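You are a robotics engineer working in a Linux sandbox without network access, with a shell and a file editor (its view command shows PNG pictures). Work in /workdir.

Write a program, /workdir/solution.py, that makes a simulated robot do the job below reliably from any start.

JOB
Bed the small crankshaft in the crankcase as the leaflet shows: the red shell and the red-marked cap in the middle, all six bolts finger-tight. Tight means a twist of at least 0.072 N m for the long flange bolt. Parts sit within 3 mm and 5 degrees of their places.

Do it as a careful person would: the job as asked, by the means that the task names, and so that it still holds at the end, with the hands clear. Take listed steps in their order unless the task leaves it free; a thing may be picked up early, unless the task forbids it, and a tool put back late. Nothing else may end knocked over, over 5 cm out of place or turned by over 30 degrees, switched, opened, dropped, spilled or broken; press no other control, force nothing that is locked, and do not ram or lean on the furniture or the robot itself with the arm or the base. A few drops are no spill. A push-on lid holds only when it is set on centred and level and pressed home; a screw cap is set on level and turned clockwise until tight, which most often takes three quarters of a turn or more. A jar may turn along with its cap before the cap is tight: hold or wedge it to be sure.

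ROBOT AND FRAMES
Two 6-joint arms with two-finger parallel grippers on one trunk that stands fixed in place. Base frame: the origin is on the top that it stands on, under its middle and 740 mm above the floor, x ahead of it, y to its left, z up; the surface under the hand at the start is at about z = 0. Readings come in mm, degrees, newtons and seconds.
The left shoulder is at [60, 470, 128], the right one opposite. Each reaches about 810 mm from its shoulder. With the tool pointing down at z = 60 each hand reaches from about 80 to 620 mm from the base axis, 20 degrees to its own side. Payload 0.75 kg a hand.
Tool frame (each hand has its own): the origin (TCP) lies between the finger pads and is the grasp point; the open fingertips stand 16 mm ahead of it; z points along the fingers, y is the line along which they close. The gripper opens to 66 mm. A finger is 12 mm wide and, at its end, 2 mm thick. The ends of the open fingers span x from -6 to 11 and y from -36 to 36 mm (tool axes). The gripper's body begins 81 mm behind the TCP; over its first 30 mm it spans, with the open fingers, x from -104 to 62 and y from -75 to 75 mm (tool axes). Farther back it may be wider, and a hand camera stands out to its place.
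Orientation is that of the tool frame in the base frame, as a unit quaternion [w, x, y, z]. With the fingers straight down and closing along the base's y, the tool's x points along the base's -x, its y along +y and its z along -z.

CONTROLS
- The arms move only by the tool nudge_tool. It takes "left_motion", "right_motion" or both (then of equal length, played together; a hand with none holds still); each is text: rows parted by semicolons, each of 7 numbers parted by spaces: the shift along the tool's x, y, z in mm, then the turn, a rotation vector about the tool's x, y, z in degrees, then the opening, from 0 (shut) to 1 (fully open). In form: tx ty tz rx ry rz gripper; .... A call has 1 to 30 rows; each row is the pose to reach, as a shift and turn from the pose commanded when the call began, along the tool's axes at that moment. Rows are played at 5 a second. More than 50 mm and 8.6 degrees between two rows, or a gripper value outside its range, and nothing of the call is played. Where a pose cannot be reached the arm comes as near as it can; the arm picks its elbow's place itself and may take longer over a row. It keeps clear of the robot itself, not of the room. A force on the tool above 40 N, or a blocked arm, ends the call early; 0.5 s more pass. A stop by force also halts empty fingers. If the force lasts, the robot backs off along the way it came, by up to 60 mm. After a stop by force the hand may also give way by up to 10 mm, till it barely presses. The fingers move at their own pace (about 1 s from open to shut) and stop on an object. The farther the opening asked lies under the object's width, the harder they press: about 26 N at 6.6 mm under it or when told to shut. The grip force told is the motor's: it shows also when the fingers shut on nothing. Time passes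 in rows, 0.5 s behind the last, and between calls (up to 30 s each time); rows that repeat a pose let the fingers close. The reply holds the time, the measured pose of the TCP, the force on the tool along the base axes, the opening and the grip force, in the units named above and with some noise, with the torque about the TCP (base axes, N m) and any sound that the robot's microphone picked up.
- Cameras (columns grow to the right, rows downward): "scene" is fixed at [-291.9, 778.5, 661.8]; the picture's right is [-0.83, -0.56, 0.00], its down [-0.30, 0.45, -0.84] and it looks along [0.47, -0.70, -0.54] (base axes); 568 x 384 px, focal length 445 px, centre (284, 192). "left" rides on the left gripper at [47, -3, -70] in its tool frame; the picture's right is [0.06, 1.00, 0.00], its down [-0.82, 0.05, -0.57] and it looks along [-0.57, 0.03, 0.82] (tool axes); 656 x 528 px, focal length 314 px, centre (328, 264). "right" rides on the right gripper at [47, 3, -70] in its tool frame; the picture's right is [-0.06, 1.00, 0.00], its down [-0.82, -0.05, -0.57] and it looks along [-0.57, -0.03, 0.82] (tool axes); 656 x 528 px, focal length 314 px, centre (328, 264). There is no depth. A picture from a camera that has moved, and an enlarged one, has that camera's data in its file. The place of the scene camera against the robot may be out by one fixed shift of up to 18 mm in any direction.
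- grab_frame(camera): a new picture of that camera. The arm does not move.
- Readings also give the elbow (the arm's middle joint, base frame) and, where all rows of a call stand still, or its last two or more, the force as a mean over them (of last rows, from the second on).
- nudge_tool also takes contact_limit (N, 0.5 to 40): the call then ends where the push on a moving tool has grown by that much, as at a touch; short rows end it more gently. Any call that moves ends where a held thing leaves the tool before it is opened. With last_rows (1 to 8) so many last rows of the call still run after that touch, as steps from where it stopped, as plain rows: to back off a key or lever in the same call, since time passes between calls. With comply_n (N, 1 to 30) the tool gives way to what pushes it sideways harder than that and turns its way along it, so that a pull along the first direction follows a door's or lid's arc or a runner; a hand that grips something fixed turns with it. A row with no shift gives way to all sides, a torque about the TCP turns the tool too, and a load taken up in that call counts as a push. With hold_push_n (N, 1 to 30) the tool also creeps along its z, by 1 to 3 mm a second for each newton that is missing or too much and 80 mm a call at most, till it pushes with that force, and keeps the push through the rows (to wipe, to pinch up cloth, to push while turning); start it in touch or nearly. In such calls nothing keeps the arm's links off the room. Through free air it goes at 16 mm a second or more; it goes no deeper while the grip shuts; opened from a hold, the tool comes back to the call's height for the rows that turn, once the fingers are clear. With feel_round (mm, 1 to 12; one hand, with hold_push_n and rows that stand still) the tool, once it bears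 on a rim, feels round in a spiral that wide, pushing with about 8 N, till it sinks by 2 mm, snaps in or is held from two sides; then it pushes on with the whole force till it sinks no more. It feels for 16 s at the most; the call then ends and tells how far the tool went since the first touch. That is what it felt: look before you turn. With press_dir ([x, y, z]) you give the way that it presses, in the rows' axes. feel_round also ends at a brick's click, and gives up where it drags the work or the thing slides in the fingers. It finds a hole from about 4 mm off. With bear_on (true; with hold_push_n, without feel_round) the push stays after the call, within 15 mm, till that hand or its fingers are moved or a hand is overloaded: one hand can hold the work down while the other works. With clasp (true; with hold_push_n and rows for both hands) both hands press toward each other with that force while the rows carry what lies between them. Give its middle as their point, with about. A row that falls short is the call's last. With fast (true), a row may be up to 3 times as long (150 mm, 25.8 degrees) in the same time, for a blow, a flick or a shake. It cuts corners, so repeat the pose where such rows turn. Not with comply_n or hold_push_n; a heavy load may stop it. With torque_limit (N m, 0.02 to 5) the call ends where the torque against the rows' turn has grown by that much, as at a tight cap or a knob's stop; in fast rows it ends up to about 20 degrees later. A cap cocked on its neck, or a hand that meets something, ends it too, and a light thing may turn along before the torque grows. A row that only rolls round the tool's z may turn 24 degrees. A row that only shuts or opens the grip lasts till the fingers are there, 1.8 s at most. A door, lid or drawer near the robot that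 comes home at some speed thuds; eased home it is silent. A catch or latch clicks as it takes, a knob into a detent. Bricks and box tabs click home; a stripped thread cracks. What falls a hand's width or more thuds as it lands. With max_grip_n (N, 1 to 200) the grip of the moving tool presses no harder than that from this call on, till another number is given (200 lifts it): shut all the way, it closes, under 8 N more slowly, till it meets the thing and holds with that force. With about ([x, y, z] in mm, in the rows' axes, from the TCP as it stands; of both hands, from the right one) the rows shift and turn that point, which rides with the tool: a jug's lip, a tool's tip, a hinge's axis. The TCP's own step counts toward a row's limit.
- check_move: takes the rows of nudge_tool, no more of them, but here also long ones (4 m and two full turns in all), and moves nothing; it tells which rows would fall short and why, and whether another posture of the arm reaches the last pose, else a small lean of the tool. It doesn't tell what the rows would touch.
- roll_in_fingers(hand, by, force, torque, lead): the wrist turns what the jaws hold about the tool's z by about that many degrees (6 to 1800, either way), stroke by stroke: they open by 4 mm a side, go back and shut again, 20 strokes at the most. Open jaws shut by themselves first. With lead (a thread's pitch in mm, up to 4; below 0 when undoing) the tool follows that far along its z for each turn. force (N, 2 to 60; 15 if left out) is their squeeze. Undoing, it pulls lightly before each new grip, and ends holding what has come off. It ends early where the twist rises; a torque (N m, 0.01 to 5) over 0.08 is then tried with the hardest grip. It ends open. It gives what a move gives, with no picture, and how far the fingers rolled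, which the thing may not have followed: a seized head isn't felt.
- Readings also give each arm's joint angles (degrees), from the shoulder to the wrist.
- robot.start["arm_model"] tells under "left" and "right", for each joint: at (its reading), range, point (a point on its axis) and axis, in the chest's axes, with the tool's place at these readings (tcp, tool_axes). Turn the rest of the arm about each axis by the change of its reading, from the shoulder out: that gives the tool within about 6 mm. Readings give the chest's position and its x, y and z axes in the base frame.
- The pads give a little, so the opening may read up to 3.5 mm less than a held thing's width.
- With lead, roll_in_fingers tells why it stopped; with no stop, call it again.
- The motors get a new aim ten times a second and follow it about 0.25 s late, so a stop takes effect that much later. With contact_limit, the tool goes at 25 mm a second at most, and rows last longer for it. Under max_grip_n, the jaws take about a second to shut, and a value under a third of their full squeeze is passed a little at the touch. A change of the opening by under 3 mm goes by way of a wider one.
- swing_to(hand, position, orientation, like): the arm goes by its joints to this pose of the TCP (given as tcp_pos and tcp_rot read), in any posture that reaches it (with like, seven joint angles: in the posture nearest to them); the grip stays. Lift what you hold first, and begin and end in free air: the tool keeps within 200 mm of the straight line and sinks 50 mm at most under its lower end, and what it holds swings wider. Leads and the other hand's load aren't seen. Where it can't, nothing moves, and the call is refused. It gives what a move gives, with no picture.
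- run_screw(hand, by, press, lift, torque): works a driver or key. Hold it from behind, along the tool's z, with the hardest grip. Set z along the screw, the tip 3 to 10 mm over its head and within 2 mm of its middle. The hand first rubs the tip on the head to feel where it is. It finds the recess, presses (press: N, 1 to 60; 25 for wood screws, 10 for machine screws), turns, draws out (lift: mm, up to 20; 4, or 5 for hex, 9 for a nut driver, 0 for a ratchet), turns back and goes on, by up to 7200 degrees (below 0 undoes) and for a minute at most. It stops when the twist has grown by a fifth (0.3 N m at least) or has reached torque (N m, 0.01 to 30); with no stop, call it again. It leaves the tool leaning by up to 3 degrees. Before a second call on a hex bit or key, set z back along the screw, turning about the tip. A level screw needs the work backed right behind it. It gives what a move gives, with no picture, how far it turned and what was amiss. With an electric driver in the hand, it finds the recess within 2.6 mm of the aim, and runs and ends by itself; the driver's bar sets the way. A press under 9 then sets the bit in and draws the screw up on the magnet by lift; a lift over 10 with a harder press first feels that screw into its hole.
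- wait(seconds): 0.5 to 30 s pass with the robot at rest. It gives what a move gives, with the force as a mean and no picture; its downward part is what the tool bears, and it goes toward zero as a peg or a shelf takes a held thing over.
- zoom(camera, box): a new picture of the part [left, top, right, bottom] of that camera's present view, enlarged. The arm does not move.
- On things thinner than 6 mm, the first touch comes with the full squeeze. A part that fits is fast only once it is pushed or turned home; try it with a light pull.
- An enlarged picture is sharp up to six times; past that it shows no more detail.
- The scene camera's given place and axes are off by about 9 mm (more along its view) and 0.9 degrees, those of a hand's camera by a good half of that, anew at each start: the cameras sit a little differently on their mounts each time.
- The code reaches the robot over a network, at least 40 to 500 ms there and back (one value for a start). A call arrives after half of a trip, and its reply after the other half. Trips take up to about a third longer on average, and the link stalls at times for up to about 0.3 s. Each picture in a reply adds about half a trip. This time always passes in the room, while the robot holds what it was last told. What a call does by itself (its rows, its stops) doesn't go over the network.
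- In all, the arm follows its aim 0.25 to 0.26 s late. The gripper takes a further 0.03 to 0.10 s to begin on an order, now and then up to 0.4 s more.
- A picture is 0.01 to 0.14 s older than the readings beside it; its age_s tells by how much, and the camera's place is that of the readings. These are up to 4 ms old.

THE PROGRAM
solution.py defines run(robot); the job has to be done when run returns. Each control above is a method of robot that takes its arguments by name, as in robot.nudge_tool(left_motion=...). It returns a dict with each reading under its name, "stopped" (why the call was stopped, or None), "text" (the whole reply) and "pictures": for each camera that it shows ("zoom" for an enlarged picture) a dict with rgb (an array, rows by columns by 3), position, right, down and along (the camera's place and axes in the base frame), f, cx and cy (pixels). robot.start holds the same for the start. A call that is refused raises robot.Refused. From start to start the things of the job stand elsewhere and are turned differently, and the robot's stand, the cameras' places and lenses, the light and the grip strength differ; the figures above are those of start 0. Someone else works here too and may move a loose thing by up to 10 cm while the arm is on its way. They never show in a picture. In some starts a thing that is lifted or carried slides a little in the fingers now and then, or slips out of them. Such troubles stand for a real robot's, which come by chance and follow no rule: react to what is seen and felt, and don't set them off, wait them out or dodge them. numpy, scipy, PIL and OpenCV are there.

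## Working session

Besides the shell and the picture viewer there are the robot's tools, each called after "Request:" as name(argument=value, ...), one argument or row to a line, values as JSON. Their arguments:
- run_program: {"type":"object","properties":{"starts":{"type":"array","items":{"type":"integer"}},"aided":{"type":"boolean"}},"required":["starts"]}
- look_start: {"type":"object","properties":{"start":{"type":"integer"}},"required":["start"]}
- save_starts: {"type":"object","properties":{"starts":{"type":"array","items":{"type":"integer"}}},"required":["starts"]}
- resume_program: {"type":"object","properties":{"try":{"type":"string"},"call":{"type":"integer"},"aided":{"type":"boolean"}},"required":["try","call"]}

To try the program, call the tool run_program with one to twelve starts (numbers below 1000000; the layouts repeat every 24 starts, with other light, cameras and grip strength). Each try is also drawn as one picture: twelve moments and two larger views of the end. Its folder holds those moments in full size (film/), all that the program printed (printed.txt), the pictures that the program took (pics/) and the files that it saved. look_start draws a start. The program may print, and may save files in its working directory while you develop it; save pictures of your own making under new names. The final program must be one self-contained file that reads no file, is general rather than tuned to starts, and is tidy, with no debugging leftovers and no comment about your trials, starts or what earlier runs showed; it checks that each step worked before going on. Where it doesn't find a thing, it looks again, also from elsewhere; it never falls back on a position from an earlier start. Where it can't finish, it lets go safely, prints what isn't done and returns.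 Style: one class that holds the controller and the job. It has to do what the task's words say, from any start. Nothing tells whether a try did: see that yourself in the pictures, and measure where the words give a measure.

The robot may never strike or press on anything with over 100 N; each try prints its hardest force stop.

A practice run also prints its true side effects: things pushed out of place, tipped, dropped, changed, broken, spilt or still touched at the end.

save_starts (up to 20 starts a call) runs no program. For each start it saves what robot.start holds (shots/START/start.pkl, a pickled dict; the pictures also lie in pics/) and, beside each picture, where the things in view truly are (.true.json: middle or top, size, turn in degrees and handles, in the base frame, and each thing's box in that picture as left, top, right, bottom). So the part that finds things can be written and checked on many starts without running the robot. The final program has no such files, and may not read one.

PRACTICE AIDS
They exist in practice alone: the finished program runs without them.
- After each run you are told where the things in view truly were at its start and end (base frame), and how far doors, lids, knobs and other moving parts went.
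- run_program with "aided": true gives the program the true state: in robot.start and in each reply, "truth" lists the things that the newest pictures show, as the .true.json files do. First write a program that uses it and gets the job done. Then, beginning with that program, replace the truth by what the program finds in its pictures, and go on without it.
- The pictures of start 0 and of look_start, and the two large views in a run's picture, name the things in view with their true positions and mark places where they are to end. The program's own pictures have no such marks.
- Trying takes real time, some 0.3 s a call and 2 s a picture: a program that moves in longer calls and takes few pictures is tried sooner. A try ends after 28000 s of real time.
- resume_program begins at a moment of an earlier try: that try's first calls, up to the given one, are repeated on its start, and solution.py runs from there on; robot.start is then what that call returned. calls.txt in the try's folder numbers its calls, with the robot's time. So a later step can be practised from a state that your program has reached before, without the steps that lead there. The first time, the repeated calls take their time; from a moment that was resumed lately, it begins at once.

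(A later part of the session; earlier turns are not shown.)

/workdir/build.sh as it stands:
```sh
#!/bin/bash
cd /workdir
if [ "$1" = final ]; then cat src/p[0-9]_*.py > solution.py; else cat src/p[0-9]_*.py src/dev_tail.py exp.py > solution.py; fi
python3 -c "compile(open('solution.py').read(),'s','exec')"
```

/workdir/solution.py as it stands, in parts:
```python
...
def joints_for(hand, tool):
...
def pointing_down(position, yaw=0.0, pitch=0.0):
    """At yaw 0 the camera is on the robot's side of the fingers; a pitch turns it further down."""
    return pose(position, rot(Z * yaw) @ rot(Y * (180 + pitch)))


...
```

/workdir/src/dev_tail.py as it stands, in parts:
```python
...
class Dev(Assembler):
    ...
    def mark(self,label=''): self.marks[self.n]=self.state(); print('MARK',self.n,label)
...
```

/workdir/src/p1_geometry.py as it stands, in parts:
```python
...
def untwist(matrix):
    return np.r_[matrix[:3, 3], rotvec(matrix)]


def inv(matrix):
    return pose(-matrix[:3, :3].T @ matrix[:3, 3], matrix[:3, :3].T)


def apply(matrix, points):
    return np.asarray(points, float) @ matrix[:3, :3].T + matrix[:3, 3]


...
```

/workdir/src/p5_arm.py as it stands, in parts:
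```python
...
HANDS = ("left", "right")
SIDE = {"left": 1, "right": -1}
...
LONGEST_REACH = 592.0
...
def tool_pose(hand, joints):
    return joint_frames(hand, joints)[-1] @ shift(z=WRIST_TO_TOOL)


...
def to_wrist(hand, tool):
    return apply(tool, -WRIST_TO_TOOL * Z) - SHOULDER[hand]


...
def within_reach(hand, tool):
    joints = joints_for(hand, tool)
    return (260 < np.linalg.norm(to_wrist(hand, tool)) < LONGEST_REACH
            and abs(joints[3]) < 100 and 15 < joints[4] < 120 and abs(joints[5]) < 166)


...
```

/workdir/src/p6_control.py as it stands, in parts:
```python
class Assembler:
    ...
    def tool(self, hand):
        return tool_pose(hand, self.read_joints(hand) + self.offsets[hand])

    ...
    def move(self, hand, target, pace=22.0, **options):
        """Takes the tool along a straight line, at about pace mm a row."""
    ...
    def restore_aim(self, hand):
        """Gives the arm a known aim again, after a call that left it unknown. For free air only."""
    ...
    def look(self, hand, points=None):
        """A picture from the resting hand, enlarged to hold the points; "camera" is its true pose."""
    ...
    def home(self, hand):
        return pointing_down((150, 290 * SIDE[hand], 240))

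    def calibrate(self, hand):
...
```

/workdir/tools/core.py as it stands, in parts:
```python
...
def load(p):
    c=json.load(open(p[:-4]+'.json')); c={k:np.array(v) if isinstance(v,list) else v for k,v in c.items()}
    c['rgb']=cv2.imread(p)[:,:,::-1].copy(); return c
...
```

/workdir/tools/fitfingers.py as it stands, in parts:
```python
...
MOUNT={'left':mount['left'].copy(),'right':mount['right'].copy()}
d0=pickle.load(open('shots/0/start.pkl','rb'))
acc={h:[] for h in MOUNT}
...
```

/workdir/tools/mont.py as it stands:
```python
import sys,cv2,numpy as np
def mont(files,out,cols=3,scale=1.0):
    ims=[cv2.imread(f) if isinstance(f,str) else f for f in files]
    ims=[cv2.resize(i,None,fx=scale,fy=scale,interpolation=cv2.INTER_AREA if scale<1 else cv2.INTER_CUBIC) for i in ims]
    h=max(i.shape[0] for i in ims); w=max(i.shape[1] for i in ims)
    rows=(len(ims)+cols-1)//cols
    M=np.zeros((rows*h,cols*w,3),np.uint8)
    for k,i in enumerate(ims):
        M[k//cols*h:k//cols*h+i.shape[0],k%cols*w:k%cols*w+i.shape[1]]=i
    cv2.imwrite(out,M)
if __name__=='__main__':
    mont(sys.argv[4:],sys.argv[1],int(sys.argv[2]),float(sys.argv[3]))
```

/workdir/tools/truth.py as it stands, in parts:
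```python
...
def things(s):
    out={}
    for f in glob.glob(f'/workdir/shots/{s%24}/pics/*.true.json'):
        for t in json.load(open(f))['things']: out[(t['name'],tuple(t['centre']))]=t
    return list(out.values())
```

```bash
cd /workdir && cat src/dev_tail.py exp0.py exp.py tools/core.py tools/truth.py; ls runs
```

```text
import pickle, sys, time, traceback, copy, glob
RESUME=None
class Dev(Assembler):
    def __init__(self, robot):
        self.n=0; self.pics=[]; self.log=[]; self.marks={}
        if RESUME:
            D=pickle.load(open(glob.glob(f'/workdir/runs/{RESUME[0]}*/dump.pkl')[0],'rb'))
            self.__dict__.update(D.get('marks',{}).get(RESUME[1]) or D['state']); self.robot=robot; self.reading=robot.start
            assert self.n==RESUME[1]
            self.__dict__.setdefault('load',{h:0.0 for h in HANDS})
            if 'plain_view' not in self.__dict__: self.plain_view={h:next({'f':p['f'],'cx':p['cx'],'cy':p['cy'],'rgb':np.zeros((528,656,0))} for p in D['pics'] if p['hand']==h and p['f']<330) for h in HANDS}
        else: super().__init__(robot)
    def call(self, control, **a):
        r=super().call(control,**a); self.n+=1
        self.log.append((self.n,control,a,{k:v for k,v in r.items() if k!='pictures'}))
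        if 'left_tcp_pos' in r:
            extra=' '.join(l for l in r['text'].split('\n') if not l.startswith(('t: ','left_','right_','chest')) and 'joints allow' not in l)
            if r.get('stopped') or extra: print(self.n,control,'>>',r.get('stopped'),'|',extra[:420])
        return r
    def look(self, hand, points=None):
        p=super().look(hand,points); p['n']=self.n; self.pics.append(p); return p
    def state(self):
        s={k:v for k,v in self.__dict__.items() if k not in('robot','pics','log','plain_view','reading','marks')}
        s['plain_view']={h:{'f':p['f'],'cx':p['cx'],'cy':p['cy'],'rgb':np.zeros((*p['rgb'].shape[:2],0))} for h,p in self.plain_view.items()}
        return copy.deepcopy(s)
    def mark(self,label=''): self.marks[self.n]=self.state(); print('MARK',self.n,label)
    def dump(self):
        pics=[{**{k:v for k,v in p.items() if k not in('rgb','tone','maps')},'png':cv2.imencode('.png',p['rgb'][:,:,::-1])[1]} for p in self.pics]
        pickle.dump(dict(pics=pics,log=self.log,state=self.state(),marks=self.marks),open('dump.pkl','wb'))
np.set_printoptions(suppress=True,linewidth=200,precision=2)
def run(robot):
    d=Dev(robot)
    try: experiment(d)
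    except Exception: traceback.print_exc(file=sys.stdout)
    d.dump()
sys.path.insert(0,'/workdir/tools')
from truth import things
NAMES={'small crankshaft':'crankshaft','copper bearing shell':'copper shell','red bearing shell':'red shell','narrow main cap':'narrow cap','wide main cap':'wide cap'}
def cheat(d,s):
    d.parts=[]
    for t in things(s):
        k=NAMES.get(t['name'])
        if k:
            P=pose(t['centre'],rot(Z*(t['yaw']+90))); P[2,3]={'crank':42,'coppe':30,'red s':30}.get(k[:5],0)
            if k=='crankshaft': P=P@shift(y=-9.5)
            d.parts.append(dict(kind=k,place=P))
        if t['name']=='long bolt holder':
            P=pose(t['centre'],rot(Z*(t['yaw']+90))); P[2,3]=42.5
            d.parts+=[dict(kind='bolt',place=P@shift(x,y)) for x in(-23,23) for y in(-46,0,46)]
def grip(tip): return pointing_down(tip)@pose(-FINGERTIP)
def show(d,label,h,T): print(d.n,label,'err',pose_error(T,d.tool(h)),'gap',d.gap(h),'F',d.reading[h+'_ft_force'],d.reading[h+'_grip_force'])
def around(P,r): return [P[:3,3]+r*v for v in(X,-X,Y,-Y)]
def pick(d,h,part,tip,width,r,lift=40,load=0):
    G=grip(tip)
    d.move(h,pose((0,0,0))@pointing_down((*part['place'][:2,3],150),heading(part['place'][:3,0])))
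    d.move(h,shift(z=45)@part['place']@G); pic=d.look(h,around(part['place'],r))
    P,sh=d.fit_standing(pic,part); print(d.n,part['kind'],'share',round(sh,2),untwist(inv(part['place'])@P)); part['place']=P
    P=pose(P[:3,3],rot(Z*heading(P[:3,0]))); T=P@G
    d.set_fingers(h,width+14); d.move(h,shift(z=20)@T); d.settle(h,shift(z=20)@T,1,2,1); d.move(h,T,6); show(d,'down',h,T); d.settle(h,T,.5,.5,.6); show(d,'settled',h,T)
    part['held']=inv(d.tool(h))@P
    d.set_fingers(h,0); show(d,'shut',h,T)
    if load: d.bear(h,load); show(d,'bear',h,T)
    d.move(h,shift(z=lift)@T,6); show(d,'lifted',h,shift(z=lift)@T)
    d.move(h,shift(z=170-T[2,3])@T)
def sight(d,h,part,seat):
    pic=d.look(h); H,sh=d.fit_held(pic,part); print(d.n,'held',round(sh,2),untwist(inv(part['held'])@H)); part['held']=H; part['place']=pic['tool']@H
    C,sh=d.fit(pic,CASE,d.case,(3,3,3,.6,.6,.6),2.5,d.occluders(pic)); print('case',round(sh,2),untwist(inv(d.case)@C)); return C
def seat_fit(d,h,part,y,pic=None):
    seat=d.case@shift(y=y)
    if pic is None: d.move(h,shift(z=45)@seat@grip((0,0,0))); pic=d.look(h)
    C,sh=d.fit(pic,CASE,d.case,(3,3,3,.6,.6,.6),2.5,d.occluders(pic)); seat=C@shift(y=y)
    oth=d.occluders(pic,part)+[(CASE,inv(pic['camera'])@C)]
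    fits=[d.fit(pic,SHAPES[part['kind']],seat@turn(y=a),(.2,1,.2,.3,8,.3),1.5,oth) for a in(-20,-10,0,10,20)]
    P,s2=max(fits,key=lambda f:f[1]); print(d.n,part['kind'],round(sh,2),round(s2,2),untwist(inv(seat)@P)); part['place']=P; return seat
sys.path.insert(0,'/workdir/tools')
from truth import things
NAMES={'small crankshaft':'crankshaft','copper bearing shell':'copper shell','red bearing shell':'red shell','narrow main cap':'narrow cap','wide main cap':'wide cap'}
def cheat(d,s):
    d.parts=[]
    for t in things(s):
        k=NAMES.get(t['name'])
        if k:
            P=pose(t['centre'],rot(Z*(t['yaw']+90))); P[2,3]={'crank':42,'coppe':30,'red s':30}.get(k[:5],0)
            if k=='crankshaft': P=P@shift(y=-9.5)
            d.parts.append(dict(kind=k,place=P))
        if t['name']=='long bolt holder':
            P=pose(t['centre'],rot(Z*(t['yaw']+90))); P[2,3]=42.5
            d.parts+=[dict(kind='bolt',place=P@shift(x,y)) for x in(-23,23) for y in(-46,0,46)]
def grip(tip): return pointing_down(tip)@pose(-FINGERTIP)
def show(d,label,h,T): print(d.n,label,'err',pose_error(T,d.tool(h)),'gap',d.gap(h),'F',d.reading[h+'_ft_force'],d.reading[h+'_grip_force'])
def around(P,r): return [P[:3,3]+r*v for v in(X,-X,Y,-Y)]
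def pick(d,h,part,tip,width,r,lift=40,load=0):
    G=grip(tip)
    d.move(h,pose((0,0,0))@pointing_down((*part['place'][:2,3],150),heading(part['place'][:3,0])))
    d.move(h,shift(z=45)@part['place']@G); pic=d.look(h,around(part['place'],r))
    P,sh=d.fit_standing(pic,part); print(d.n,part['kind'],'share',round(sh,2),untwist(inv(part['place'])@P)); part['place']=P
    P=pose(P[:3,3],rot(Z*heading(P[:3,0]))); T=P@G
    d.set_fingers(h,width+14); d.move(h,shift(z=20)@T); d.settle(h,shift(z=20)@T,1,2,1); d.move(h,T,6); show(d,'down',h,T); d.settle(h,T,.5,.5,.6); show(d,'settled',h,T)
    part['held']=inv(d.tool(h))@P
    d.set_fingers(h,0); show(d,'shut',h,T)
    if load: d.bear(h,load); show(d,'bear',h,T)
    d.move(h,shift(z=lift)@T,6); show(d,'lifted',h,shift(z=lift)@T)
    d.move(h,shift(z=170-T[2,3])@T)
def sight(d,h,part,seat):
    pic=d.look(h); H,sh=d.fit_held(pic,part); print(d.n,'held',round(sh,2),untwist(inv(part['held'])@H)); part['held']=H; part['place']=pic['tool']@H
    C,sh=d.fit(pic,CASE,d.case,(3,3,3,.6,.6,.6),2.5,d.occluders(pic)); print('case',round(sh,2),untwist(inv(d.case)@C)); return C
def seat_fit(d,h,part,y,pic=None):
    seat=d.case@shift(y=y)
    if pic is None: d.move(h,shift(z=45)@seat@grip((0,0,0))); pic=d.look(h)
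    C,sh=d.fit(pic,CASE,d.case,(3,3,3,.6,.6,.6),2.5,d.occluders(pic)); seat=C@shift(y=y)
    oth=d.occluders(pic,part)+[(CASE,inv(pic['camera'])@C)]
    fits=[d.fit(pic,SHAPES[part['kind']],seat@turn(y=a),(.2,1,.2,.3,8,.3),1.5,oth) for a in(-20,-10,0,10,20)]
    P,s2=max(fits,key=lambda f:f[1]); print(d.n,part['kind'],round(sh,2),round(s2,2),untwist(inv(seat)@P)); part['place']=P; return seat
RESUME=('022',493)
def experiment(d):
    h='right'; T=d.T
    def at(yaw,z): return pointing_down((*T[:2,3],T[2,3]+z),yaw)
    def rep(l): r=d.reading; print(d.n,l,'e',pose_error(T,d.tool(h))[:3],'lag',round(float(untwist(inv(d.read_pose(h))@d.aim[h])[5]),2),'gap',d.gap(h),'F',r[h+'_ft_force'][2],'M',r[h+'_wrist_torque'][2],r[h+'_grip_force'])
    def roll(a): n=int(np.ceil(abs(a)/22.6)); d.play(h,[d.aim[h]@turn(z=a*k/n) for k in range(1,n+1)])
    yaw=0; z=8.0
    for k in range(17):
        d.opening[h]=0.0; d.play(h,[d.aim[h]]*2)
        if k==13:
            for j in range(12): roll(15); rep('   step')
            d.mark('cammed')
        else: roll(yaw+75); rep('turned %d'%k)
        z=max(0,z-(yaw+75)/360*1.25)
        d.opening[h]=22/66; d.play(h,[d.aim[h]]); roll(-180); yaw=105
        d.settle(h,at(yaw,z),1.0,.8,(.5,.5,2),3)
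    d.move(h,at(0,z+20)); d.look(h,apply(T,[(20,20,16),(-20,-20,16)]))
import glob,json
exec(compile(''.join(open(_f).read() for _f in sorted(glob.glob('/workdir/src/p[1-9]_*.py'))),'src','exec'))
def load(p):
    c=json.load(open(p[:-4]+'.json')); c={k:np.array(v) if isinstance(v,list) else v for k,v in c.items()}
    c['rgb']=cv2.imread(p)[:,:,::-1].copy(); return c
def camT(c):
    u,_,v=np.linalg.svd(np.stack([c['right'],c['down'],c['along']],1)); return pose(c['position'],u@v)
def overlay(c,items,others=(),scale=1):
    im=cv2.resize(c['rgb'][:,:,::-1],None,fx=scale,fy=scale,interpolation=cv2.INTER_CUBIC).copy()
    for m,M in items:
        e=visible_edges(c,m,M,others)
        if not len(e): continue
        sc=c['f']/np.median(apply(M,e[:,:3])[:,2])
        off,w,n,s=match_edges(c,e,M,max(2,.5*sc))
        for p,o,ww in zip(project(c,s),off,w):
            cv2.circle(im,tuple((((p+.5)*scale-.5)*16).astype(int)),int(16*1.1),(0,255,0) if ww>0 and abs(o)<.3*sc+.4 else (255,0,255),-1,cv2.LINE_AA,4)
    return im
from mont import mont
def dims(builder,par,free,views,reach=(1.5,1,.7,.5,.4),others=None,spread=[20]*6):
    """fit dimensions: views = [(pic,place)]; builder(**par) must keep the number of samples (uses nearest-sample mapping otherwise)"""
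    par=dict(par); Ms=[v[1] for v in views]
    for r in reach:
      for it in range(2):
        m=builder(**par); Js=[];os_=[];ws=[]
        for k,(c,_) in enumerate(views):
            M=Ms[k]; e=visible_edges(c,m,M,others[k] if others else ()); sc=c['f']/np.median(apply(M,e[:,:3])[:,2])
            off,w,n,s=match_edges(c,e,M,max(2,r*sc)); J=np.zeros((len(e),len(free)+6*len(views)))
            J[:,len(free)+6*k:][:,:6]=edge_jacobian(c,e,M,n,s)
            for i,f in enumerate(free):
                e2=visible_edges(c,builder(**{**par,f:par[f]+.002}),M)
                from scipy.spatial import cKDTree
                d,j=cKDTree(e2[:,:3]).query(e[:,:3])
                J[:,i]=np.where(d<.02,((project(c,apply(M,e2[j,:3]))-project(c,s))*n).sum(1)/.002,0)
            Js.append(J/sc);os_.append(off/sc);ws.append(w)
        J=np.vstack(Js);o=np.concatenate(os_);w=np.concatenate(ws);x=np.zeros(J.shape[1])
        for _ in range(5):
            W=w/(1+((o-J@x)/(.4*r))**2)**2
            x=np.linalg.solve(J.T@(J*W[:,None])+np.eye(len(x))*1e-3+np.diag([.05]*len(free)+[0]*6*len(views)),J.T@(W*o))
        for i,f in enumerate(free): par[f]+=x[i]
        Ms=[M@twist(x[len(free)+6*k:][:6]) for k,M in enumerate(Ms)]
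    print({k:round(float(par[k]),2) for k in free},'inl',np.mean((abs(o-J@x)<.2)&(w>0)).round(2))
    return par,Ms
import pickle
np.set_printoptions(suppress=True,linewidth=200,precision=2)
def dump(run):
    d=pickle.load(open(glob.glob(f'/workdir/runs/{run}*/dump.pkl')[0],'rb'))
    for p in d['pics']: p['rgb']=cv2.imdecode(p['png'],1)[:,:,::-1].copy()
    return d
import json,glob,numpy as np
def things(s):
    out={}
    for f in glob.glob(f'/workdir/shots/{s%24}/pics/*.true.json'):
        for t in json.load(open(f))['things']: out[(t['name'],tuple(t['centre']))]=t
    return list(out.values())
002_start1
004_start5
005_start5
006_start7
007_start7
008_start7
009_start2
009_start7
010_start2
010_start7
011_start7
012_start7
013_start3
014_start3
015_start3
016_start3
017_start3
018_start3
019_start3
020_start3
021_start3
022_start3
023_start3
```

View /workdir/start0/pics/000_scene.png

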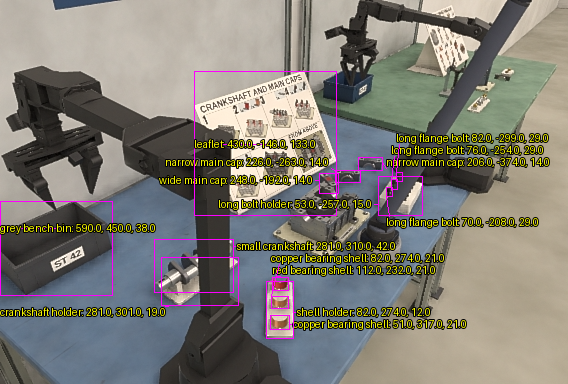

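```bash
cd /workdir && cat > /tmp/t.py <<'E'
import sys; sys.path.insert(0,'tools')
from core import *
from truth import things
import pickle
s=pickle.load(open('shots/0/start.pkl','rb'))
print(s['arm_model']['left']['range'],s['arm_model']['right']['range'])
print(s.keys())
print(s['text'][:1500])
for k in range(24):
    T=things(k)
    print(k,' | '.join(f"{t['name'].replace('bearing ','').replace('main ','').replace('small ','').replace('long ','')[:12]} {t['centre'][0]:.0f},{t['centre'][1]:.0f},{t['yaw']+90:.0f}" for t in T if 'holder' in t['name'] or 'cap' in t['name'] or 'bin' in t['name'] ))
print(set(t['name'] for k in range(24) for t in things(k)))
E
python3 /tmp/t.py
```

```text
[[-175.0, 175.0], [-104.0, 70.0], [0.0, 0.0], [2.0, 178.0], [-175.0, 175.0], [-105.0, 126.0], [-175.0, 175.0]] [[-175.0, 175.0], [-104.0, 70.0], [0.0, 0.0], [2.0, 178.0], [-175.0, 175.0], [-105.0, 126.0], [-175.0, 175.0]]
dict_keys(['stopped', 'text', 't', 'left_tcp_pos', 'left_tcp_rot', 'left_ft_force', 'left_wrist_torque', 'left_finger_gap', 'left_grip_force', 'left_joint angles', 'left_elbow', 'right_tcp_pos', 'right_tcp_rot', 'right_ft_force', 'right_wrist_torque', 'right_finger_gap', 'right_grip_force', 'right_joint angles', 'right_elbow', 'chest position', 'chest axes', 'pictures', 'arm_model'])
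t: 0.0
left_tcp_pos: [395.5, 469.9, 255.4]
left_tcp_rot: [-0.01, 0.003, 1.0, 0.001]
left_ft_force: [0.9, -0.4, 0.2]
left_wrist_torque: [0.0, 0.02, 0.01]
left_finger_gap: 65.8
left_grip_force: 0.1
left_joint angles: [0.1, -3.6, 0.0, 89.0, -0.1, 95.8, -0.3]
left_elbow: [99.6, 469.1, 430.9]
right_tcp_pos: [297.9, -408.7, 263.2]
right_tcp_rot: [-0.009, 0.0, 1.0, -0.003]
right_ft_force: [-0.3, -0.4, -0.8]
right_wrist_torque: [0.0, -0.01, 0.0]
right_finger_gap: 65.6
right_grip_force: 0.1
right_joint angles: [14.5, -20.4, 0.0, 104.1, 0.0, 97.4, 14.4]
right_elbow: [12.2, -483.1, 430.5]
chest position: [-0.0, 0.1, 128.0]
chest axes: [[1.0, 0.0, 0.0], [0.0, 1.0, 0.0], [0.0, 0.0, 1.0]]
0 narrow cap 226,-263,32 | wide cap 248,-192,-30 | narrow cap 206,-374,21 | grey bench b 590,450,-4 | crankshaft h 281,301,-4 | bolt holder 53,-257,7 | shell holder 82,274,36
1 narrow cap 159,-199,-20 | wide cap 268,-183,31 | narrow cap 229,-263,27 | crankshaft h 231,303,-13 | grey bench b 590,450,-4
2 narrow cap 167,-288,25 | wide cap 200,-190,15 | narrow cap 255,-372,39 | crankshaft h 233,260,-27 | bolt holder 52,-265,14 | grey bench b 590,450,-4
3 narrow cap 207,-182,13 | wide cap 257,-88,-19 | narrow cap 202,-272,28 | crankshaft h 235,406,25 | bolt holder 48,-190,-12 | shell holder 34,206,-5
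4 narrow cap 226,-237,7 | wide cap 228,-172,22 | narrow cap 278,-371,-25 | crankshaft h 208,246,-13 | bolt holder 95,-293,25 | grey bench b 590,450,-4
5 narrow cap 294,-289,9 | wide cap 298,-160,22 | narrow cap 250,-364,11 | crankshaft h 277,227,2 | grey bench b 590,450,-4
6 narrow cap 184,-198,28 | wide cap 272,-191,-3 | narrow cap 204,-271,-20 | crankshaft h 197,275,12 | bolt holder 41,-254,-21 | grey bench b 590,450,-4
7 narrow cap 155,-191,27 | wide cap 242,-173,-38 | narrow cap 332,-232,24 | crankshaft h 230,341,25 | bolt holder 21,-245,-15
8 narrow cap 132,-108,-20 | wide cap 249,-111,21 | narrow cap 209,-237,-37 | crankshaft h 231,381,-34 | bolt holder 27,-175,0
9 narrow cap 246,-292,14 | wide cap 201,-168,2 | narrow cap 315,-352,-26 | crankshaft h 248,307,-25 | shell holder 123,283,-2
10 narrow cap 212,-136,28 | wide cap 134,-64,-1 | narrow cap 268,-252,12 | bolt holder 89,-224,-24 | crankshaft h 228,314,-14
11 narrow cap 37,295,190 | wide cap 65,211,182 | narrow cap 209,245,144 | bolt holder 318,197,179 | shell holder 244,-216,200 | crankshaft h 48,-240,173
12 narrow cap 134,-175,10 | wide cap 239,-195,-1 | narrow cap 141,-292,11 | grey bench b 590,450,-4 | crankshaft h 185,322,3
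13 narrow cap 305,-130,41 | wide cap 187,-70,4 | narrow cap 131,-247,16 | crankshaft h 237,382,-27 | bolt holder 90,-136,-2
14 narrow cap 94,-141,-7 | wide cap 218,-178,-8 | narrow cap 170,-290,5 | grey bench b 590,500,-4 | crankshaft h 200,286,-1 | shell holder 88,309,-29
15 narrow cap 217,-284,-21 | wide cap 249,-213,30 | narrow cap 308,-323,-24 | grey bench b 590,450,-4 | bolt holder 118,-243,-1 | crankshaft h 220,264,25
16 narrow cap -26,273,158 | wide cap 80,193,194 | narrow cap 166,270,172 | bolt holder 294,199,147 | shell holder 195,-242,149 | crankshaft h 58,-237,190
17 narrow cap 303,-302,6 | wide cap 289,-188,-39 | narrow cap 201,-228,22 | grey bench b 590,450,-4 | crankshaft h 212,207,-37
18 narrow cap 322,-266,-29 | wide cap 181,-228,-17 | narrow cap 115,-356,-7 | grey bench b 590,450,-4 | crankshaft h 199,317,-15
19 narrow cap 260,-197,4 | wide cap 277,-57,28 | narrow cap 116,-286,-17 | bolt holder 95,-151,-34 | crankshaft h 254,407,-6
20 narrow cap 191,-144,-15 | wide cap 289,-170,-35 | narrow cap 219,-258,-8 | grey bench b 590,500,-4 | crankshaft h 177,301,-2
21 narrow cap 210,-279,26 | wide cap 204,-184,-14 | narrow cap 201,-391,-12 | crankshaft h 200,268,-16 | bolt holder 72,-226,-17 | grey bench b 590,450,-4
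22 narrow cap 220,-179,-28 | wide cap 232,-111,19 | narrow cap 112,-256,1 | bolt holder 103,-123,-23 | crankshaft h 263,358,-9
23 narrow cap 219,-284,-1 | wide cap 254,-194,-8 | narrow cap 231,-348,-36 | grey bench b 590,450,-4 | bolt holder 74,-249,-37
{'shell holder', 'narrow main cap', 'leaflet', 'long bolt holder', 'copper bearing shell', 'long flange bolt', 'wide main cap', 'grey bench bin', 'crankshaft holder', 'small crankshaft', 'red bearing shell'}
```

```bash
cd /workdir && cat > /tmp/t.py <<'E'
import sys; sys.path.insert(0,'tools')
from core import *
from truth import things
import pickle
for k in range(24):
    T=things(k); s=pickle.load(open(f'shots/{k}/start.pkl','rb'))
    print(k,[(np.round(t['centre']).tolist(),round(t['yaw']),np.round(t['size']).tolist()) for t in T if 'leaf' in t['name']],np.round(s['left_tcp_pos']),np.round(s['right_tcp_pos']))
for p in [(0,250,290),(130,250,290),(260,250,290),(115,356,45),(115,356,196),(150,290,240),(235,406,196),(-26,273,196)]:
    print(p,joints_for('left',pointing_down(p)))
E
python3 /tmp/t.py; grep -n "calibrate" -B12 -A6 runs/013_start3/solution.py | tail -50; ls runs/013_start3
```

```text
0 [([430.0, -146.0, 133.0], -98, [420.0, 193.0, 265.0])] [396. 470. 255.] [ 298. -409.  263.]
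1 [([469.0, -54.0, 133.0], -91, [420.0, 193.0, 265.0])] [300. 470. 324.] [ 304. -344.  341.]
2 [([398.0, -81.0, 133.0], -82, [420.0, 193.0, 265.0])] [300. 469. 324.] [ 281. -310.  339.]
3 [([460.0, 7.0, 133.0], -103, [420.0, 193.0, 265.0])] [330. 125. 240.] [ 322. -144.  277.]
4 [([450.0, -66.0, 133.0], -105, [420.0, 193.0, 265.0])] [300. 470. 311.] [ 333. -414.  316.]
5 [([463.0, -107.0, 133.0], -91, [420.0, 193.0, 265.0])] [300. 470. 324.] [ 280. -312.  336.]
6 [([477.0, -72.0, 133.0], -76, [420.0, 193.0, 265.0])] [300. 470. 321.] [ 307. -328.  325.]
7 [([446.0, 65.0, 133.0], -94, [420.0, 193.0, 265.0])] [343.  82. 240.] [ 368. -331.  242.]
8 [([475.0, 191.0, 133.0], -84, [420.0, 193.0, 265.0])] [323. 145. 280.] [ 337. -103.  240.]
9 [([403.0, -57.0, 133.0], -89, [420.0, 193.0, 265.0])] [286.  34. 240.] [ 350. -290.  282.]
10 [([455.0, 44.0, 133.0], -76, [420.0, 193.0, 265.0])] [340.  99. 268.] [ 350. -227.  241.]
11 [] [352. 226. 242.] [282. -57. 261.]
12 [([444.0, -44.0, 133.0], -73, [420.0, 193.0, 265.0])] [395. 469. 202.] [ 395. -469.  202.]
13 [([464.0, -31.0, 133.0], -92, [420.0, 193.0, 265.0])] [301. 187. 241.] [ 327. -131.  240.]
14 [([417.0, -90.0, 133.0], -88, [420.0, 193.0, 265.0])] [395. 468. 202.] [ 394. -469.  202.]
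15 [] [396. 470. 303.] [ 294. -298.  310.]
16 [] [338. 245. 242.] [345. -65. 240.]
17 [] [395. 470. 236.] [ 373. -414.  243.]
18 [([405.0, 85.0, 133.0], -99, [420.0, 193.0, 265.0])] [396. 469. 298.] [ 368. -430.  304.]
19 [([463.0, -11.0, 133.0], -94, [420.0, 193.0, 265.0])] [286. 209. 308.] [ 331. -121.  241.]
20 [([385.0, 105.0, 133.0], -96, [420.0, 193.0, 265.0])] [396. 471. 282.] [ 367. -398.  289.]
21 [([422.0, -83.0, 133.0], -75, [420.0, 193.0, 265.0])] [300. 469. 324.] [ 260. -390.  346.]
22 [([489.0, 5.0, 133.0], -106, [420.0, 193.0, 265.0])] [302. 184. 288.] [ 336. -104.  240.]
23 [([416.0, 111.0, 133.0], -92, [420.0, 193.0, 265.0])] [396. 472. 277.] [ 298. -439.  284.]
(0, 250, 290) [-105.26  -23.53  101.37    0.    102.16 -105.26]
(130, 250, 290) [-72.35 -23.01 100.97   0.   102.05 -72.35]
(260, 250, 290) [-47.73 -10.73  89.94   0.   100.79 -47.73]
(115, 356, 45) [-64.24 -35.58 158.18   0.    57.41 -64.24]
(115, 356, 196) [-64.24 -45.67 132.65   0.    93.02 -64.24]
(150, 290, 240) [-63.43 -29.89 115.64   0.    94.25 -63.43]
(235, 406, 196) [-20.09 -32.95 126.03   0.    86.92 -20.09]
(-26, 273, 196) [-113.58  -27.14  122.13    0.     85.01 -113.58]
729-        seen = fit[0]
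730-        if (picture["camera"] @ seen)[:3, 0] @ (X if self.case is None else self.case[:3, 0]) < 0:
731-            seen = seen @ turn(z=180)
732-        if self.case is None:
733-            self.case = picture["camera"] @ seen
734-        self.case_views.append((hand, picture["joints"], seen))
735-        self.learn_offsets()
736-        return True
737-
738-    def home(self, hand):
739-        return pointing_down((150, 290 * SIDE[hand], 240))
740-
741:    def calibrate(self, hand):
742-        side = SIDE[hand]
743-        any(self.find_fingers(hand) for _ in range(3))
744-        for x, y, yaw in ((90, 150, -30), (100, 100, 0), (150, 200, -70)):
745-            if self.view_crankcase(hand, pointing_down((x, y * side, 235), yaw * side)):
746-                break
747-        for x, y, z, yaw in ((-25, 70, 110, -30), (0, 90, 100, -80), (-35, 20, 100, 0), (-30, -20, 70, 35),
--
768-    def dump(self):
769-        pics=[{**{k:v for k,v in p.items() if k not in('rgb','tone','maps')},'png':cv2.imencode('.png',p['rgb'][:,:,::-1])[1]} for p in self.pics]
770-        pickle.dump(dict(pics=pics,log=self.log,state={k:v for k,v in self.__dict__.items() if k not in('robot','pics','log','plain_view','reading')}),open('dump.pkl','wb'))
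771-np.set_printoptions(suppress=True,linewidth=200,precision=2)
772-def run(robot):
773-    d=Dev(robot)
774-    try: experiment(d)
775-    except Exception: traceback.print_exc(file=sys.stdout)
776-    d.dump()
777-def experiment(d):
778-    for h in HANDS:
779-        d.restore_aim(h); T=d.tool(h); T[2,3]=max(T[2,3],240); d.move(h,T); d.move(h,d.home(h))
780:    for h in HANDS: d.calibrate(h)
781-    E=np.array([untwist(inv(tool_pose(h,q+d.offsets[h])@d.mount[h]@s)@d.case) for h,q,s in d.case_views])
782-    print(len(E),untwist(d.case),'rms',np.sqrt((E**2).mean(0)),[untwist(d.mount[h]@inv(d.read_mount[h])).round(1) for h in HANDS],d.offsets)
783-    for h in HANDS:
784-        for x,y in((0,240),(170,260)):
785-            d.move(h,pointing_down((x,y*SIDE[h],290))); d.look(h)
786-        d.move(h,d.home(h))
calls.txt
dump.pkl
film
film.png
pics
printed.txt
solution.py
```

```bash
cd /workdir && python3 - <<'E'
import re
s=open('src/p5_arm.py').read()
s=s.replace("""    return (260 < np.linalg.norm(to_wrist(hand, tool)) < LONGEST_REACH
            and abs(joints[3]) < 100 and 15 < joints[4] < 120 and abs(joints[5]) < 166)""","""    return (np.linalg.norm(to_wrist(hand, tool)) < LONGEST_REACH and joints[2] < 174
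            and abs(joints[3]) < 100 and 15 < joints[4] < 120 and abs(joints[5]) < 166)""")
open('src/p5_arm.py','w').write(s)
E
cat > exp.py <<'E'
def experiment(d):
    for h in HANDS:
        d.restore_aim(h); T=d.tool(h); T[2,3]=max(T[2,3],240); d.move(h,T); d.move(h,d.home(h))
    for h in HANDS: d.calibrate(h)
    E=np.array([untwist(inv(tool_pose(h,q+d.offsets[h])@d.mount[h]@s)@d.case) for h,q,s in d.case_views])
    print(len(E),untwist(d.case),'rms',np.sqrt((E**2).mean(0)))
    h='left' if d.case[1,3]>0 else 'right'; side=SIDE[h]
    for s in(-1,1):
        L=apply(d.case,(85*s,0,-65))
        d.move(h,pointing_down((L[0],L[1]+100*side,240),-90*side)); p=d.look(h,[L+(x,y,0) for x in(-30,30) for y in(-70,70)]); p['tag']='label'
    d.move(h,d.home(h))
    for h in HANDS:
        for x in(0,130,260):
            d.move(h,pointing_down((x,250*SIDE[h],290))); p=d.look(h); p['tag']='survey'
            c=p['camera'][:3,3]
            p=d.look(h,[(c[0]+a,c[1]+b,0) for a in(-10,200) for b in(-190,190)]); p['tag']='surveyz'
        d.move(h,d.home(h))
    d.mark()
E
./build.sh
```

```text
(no output)
```

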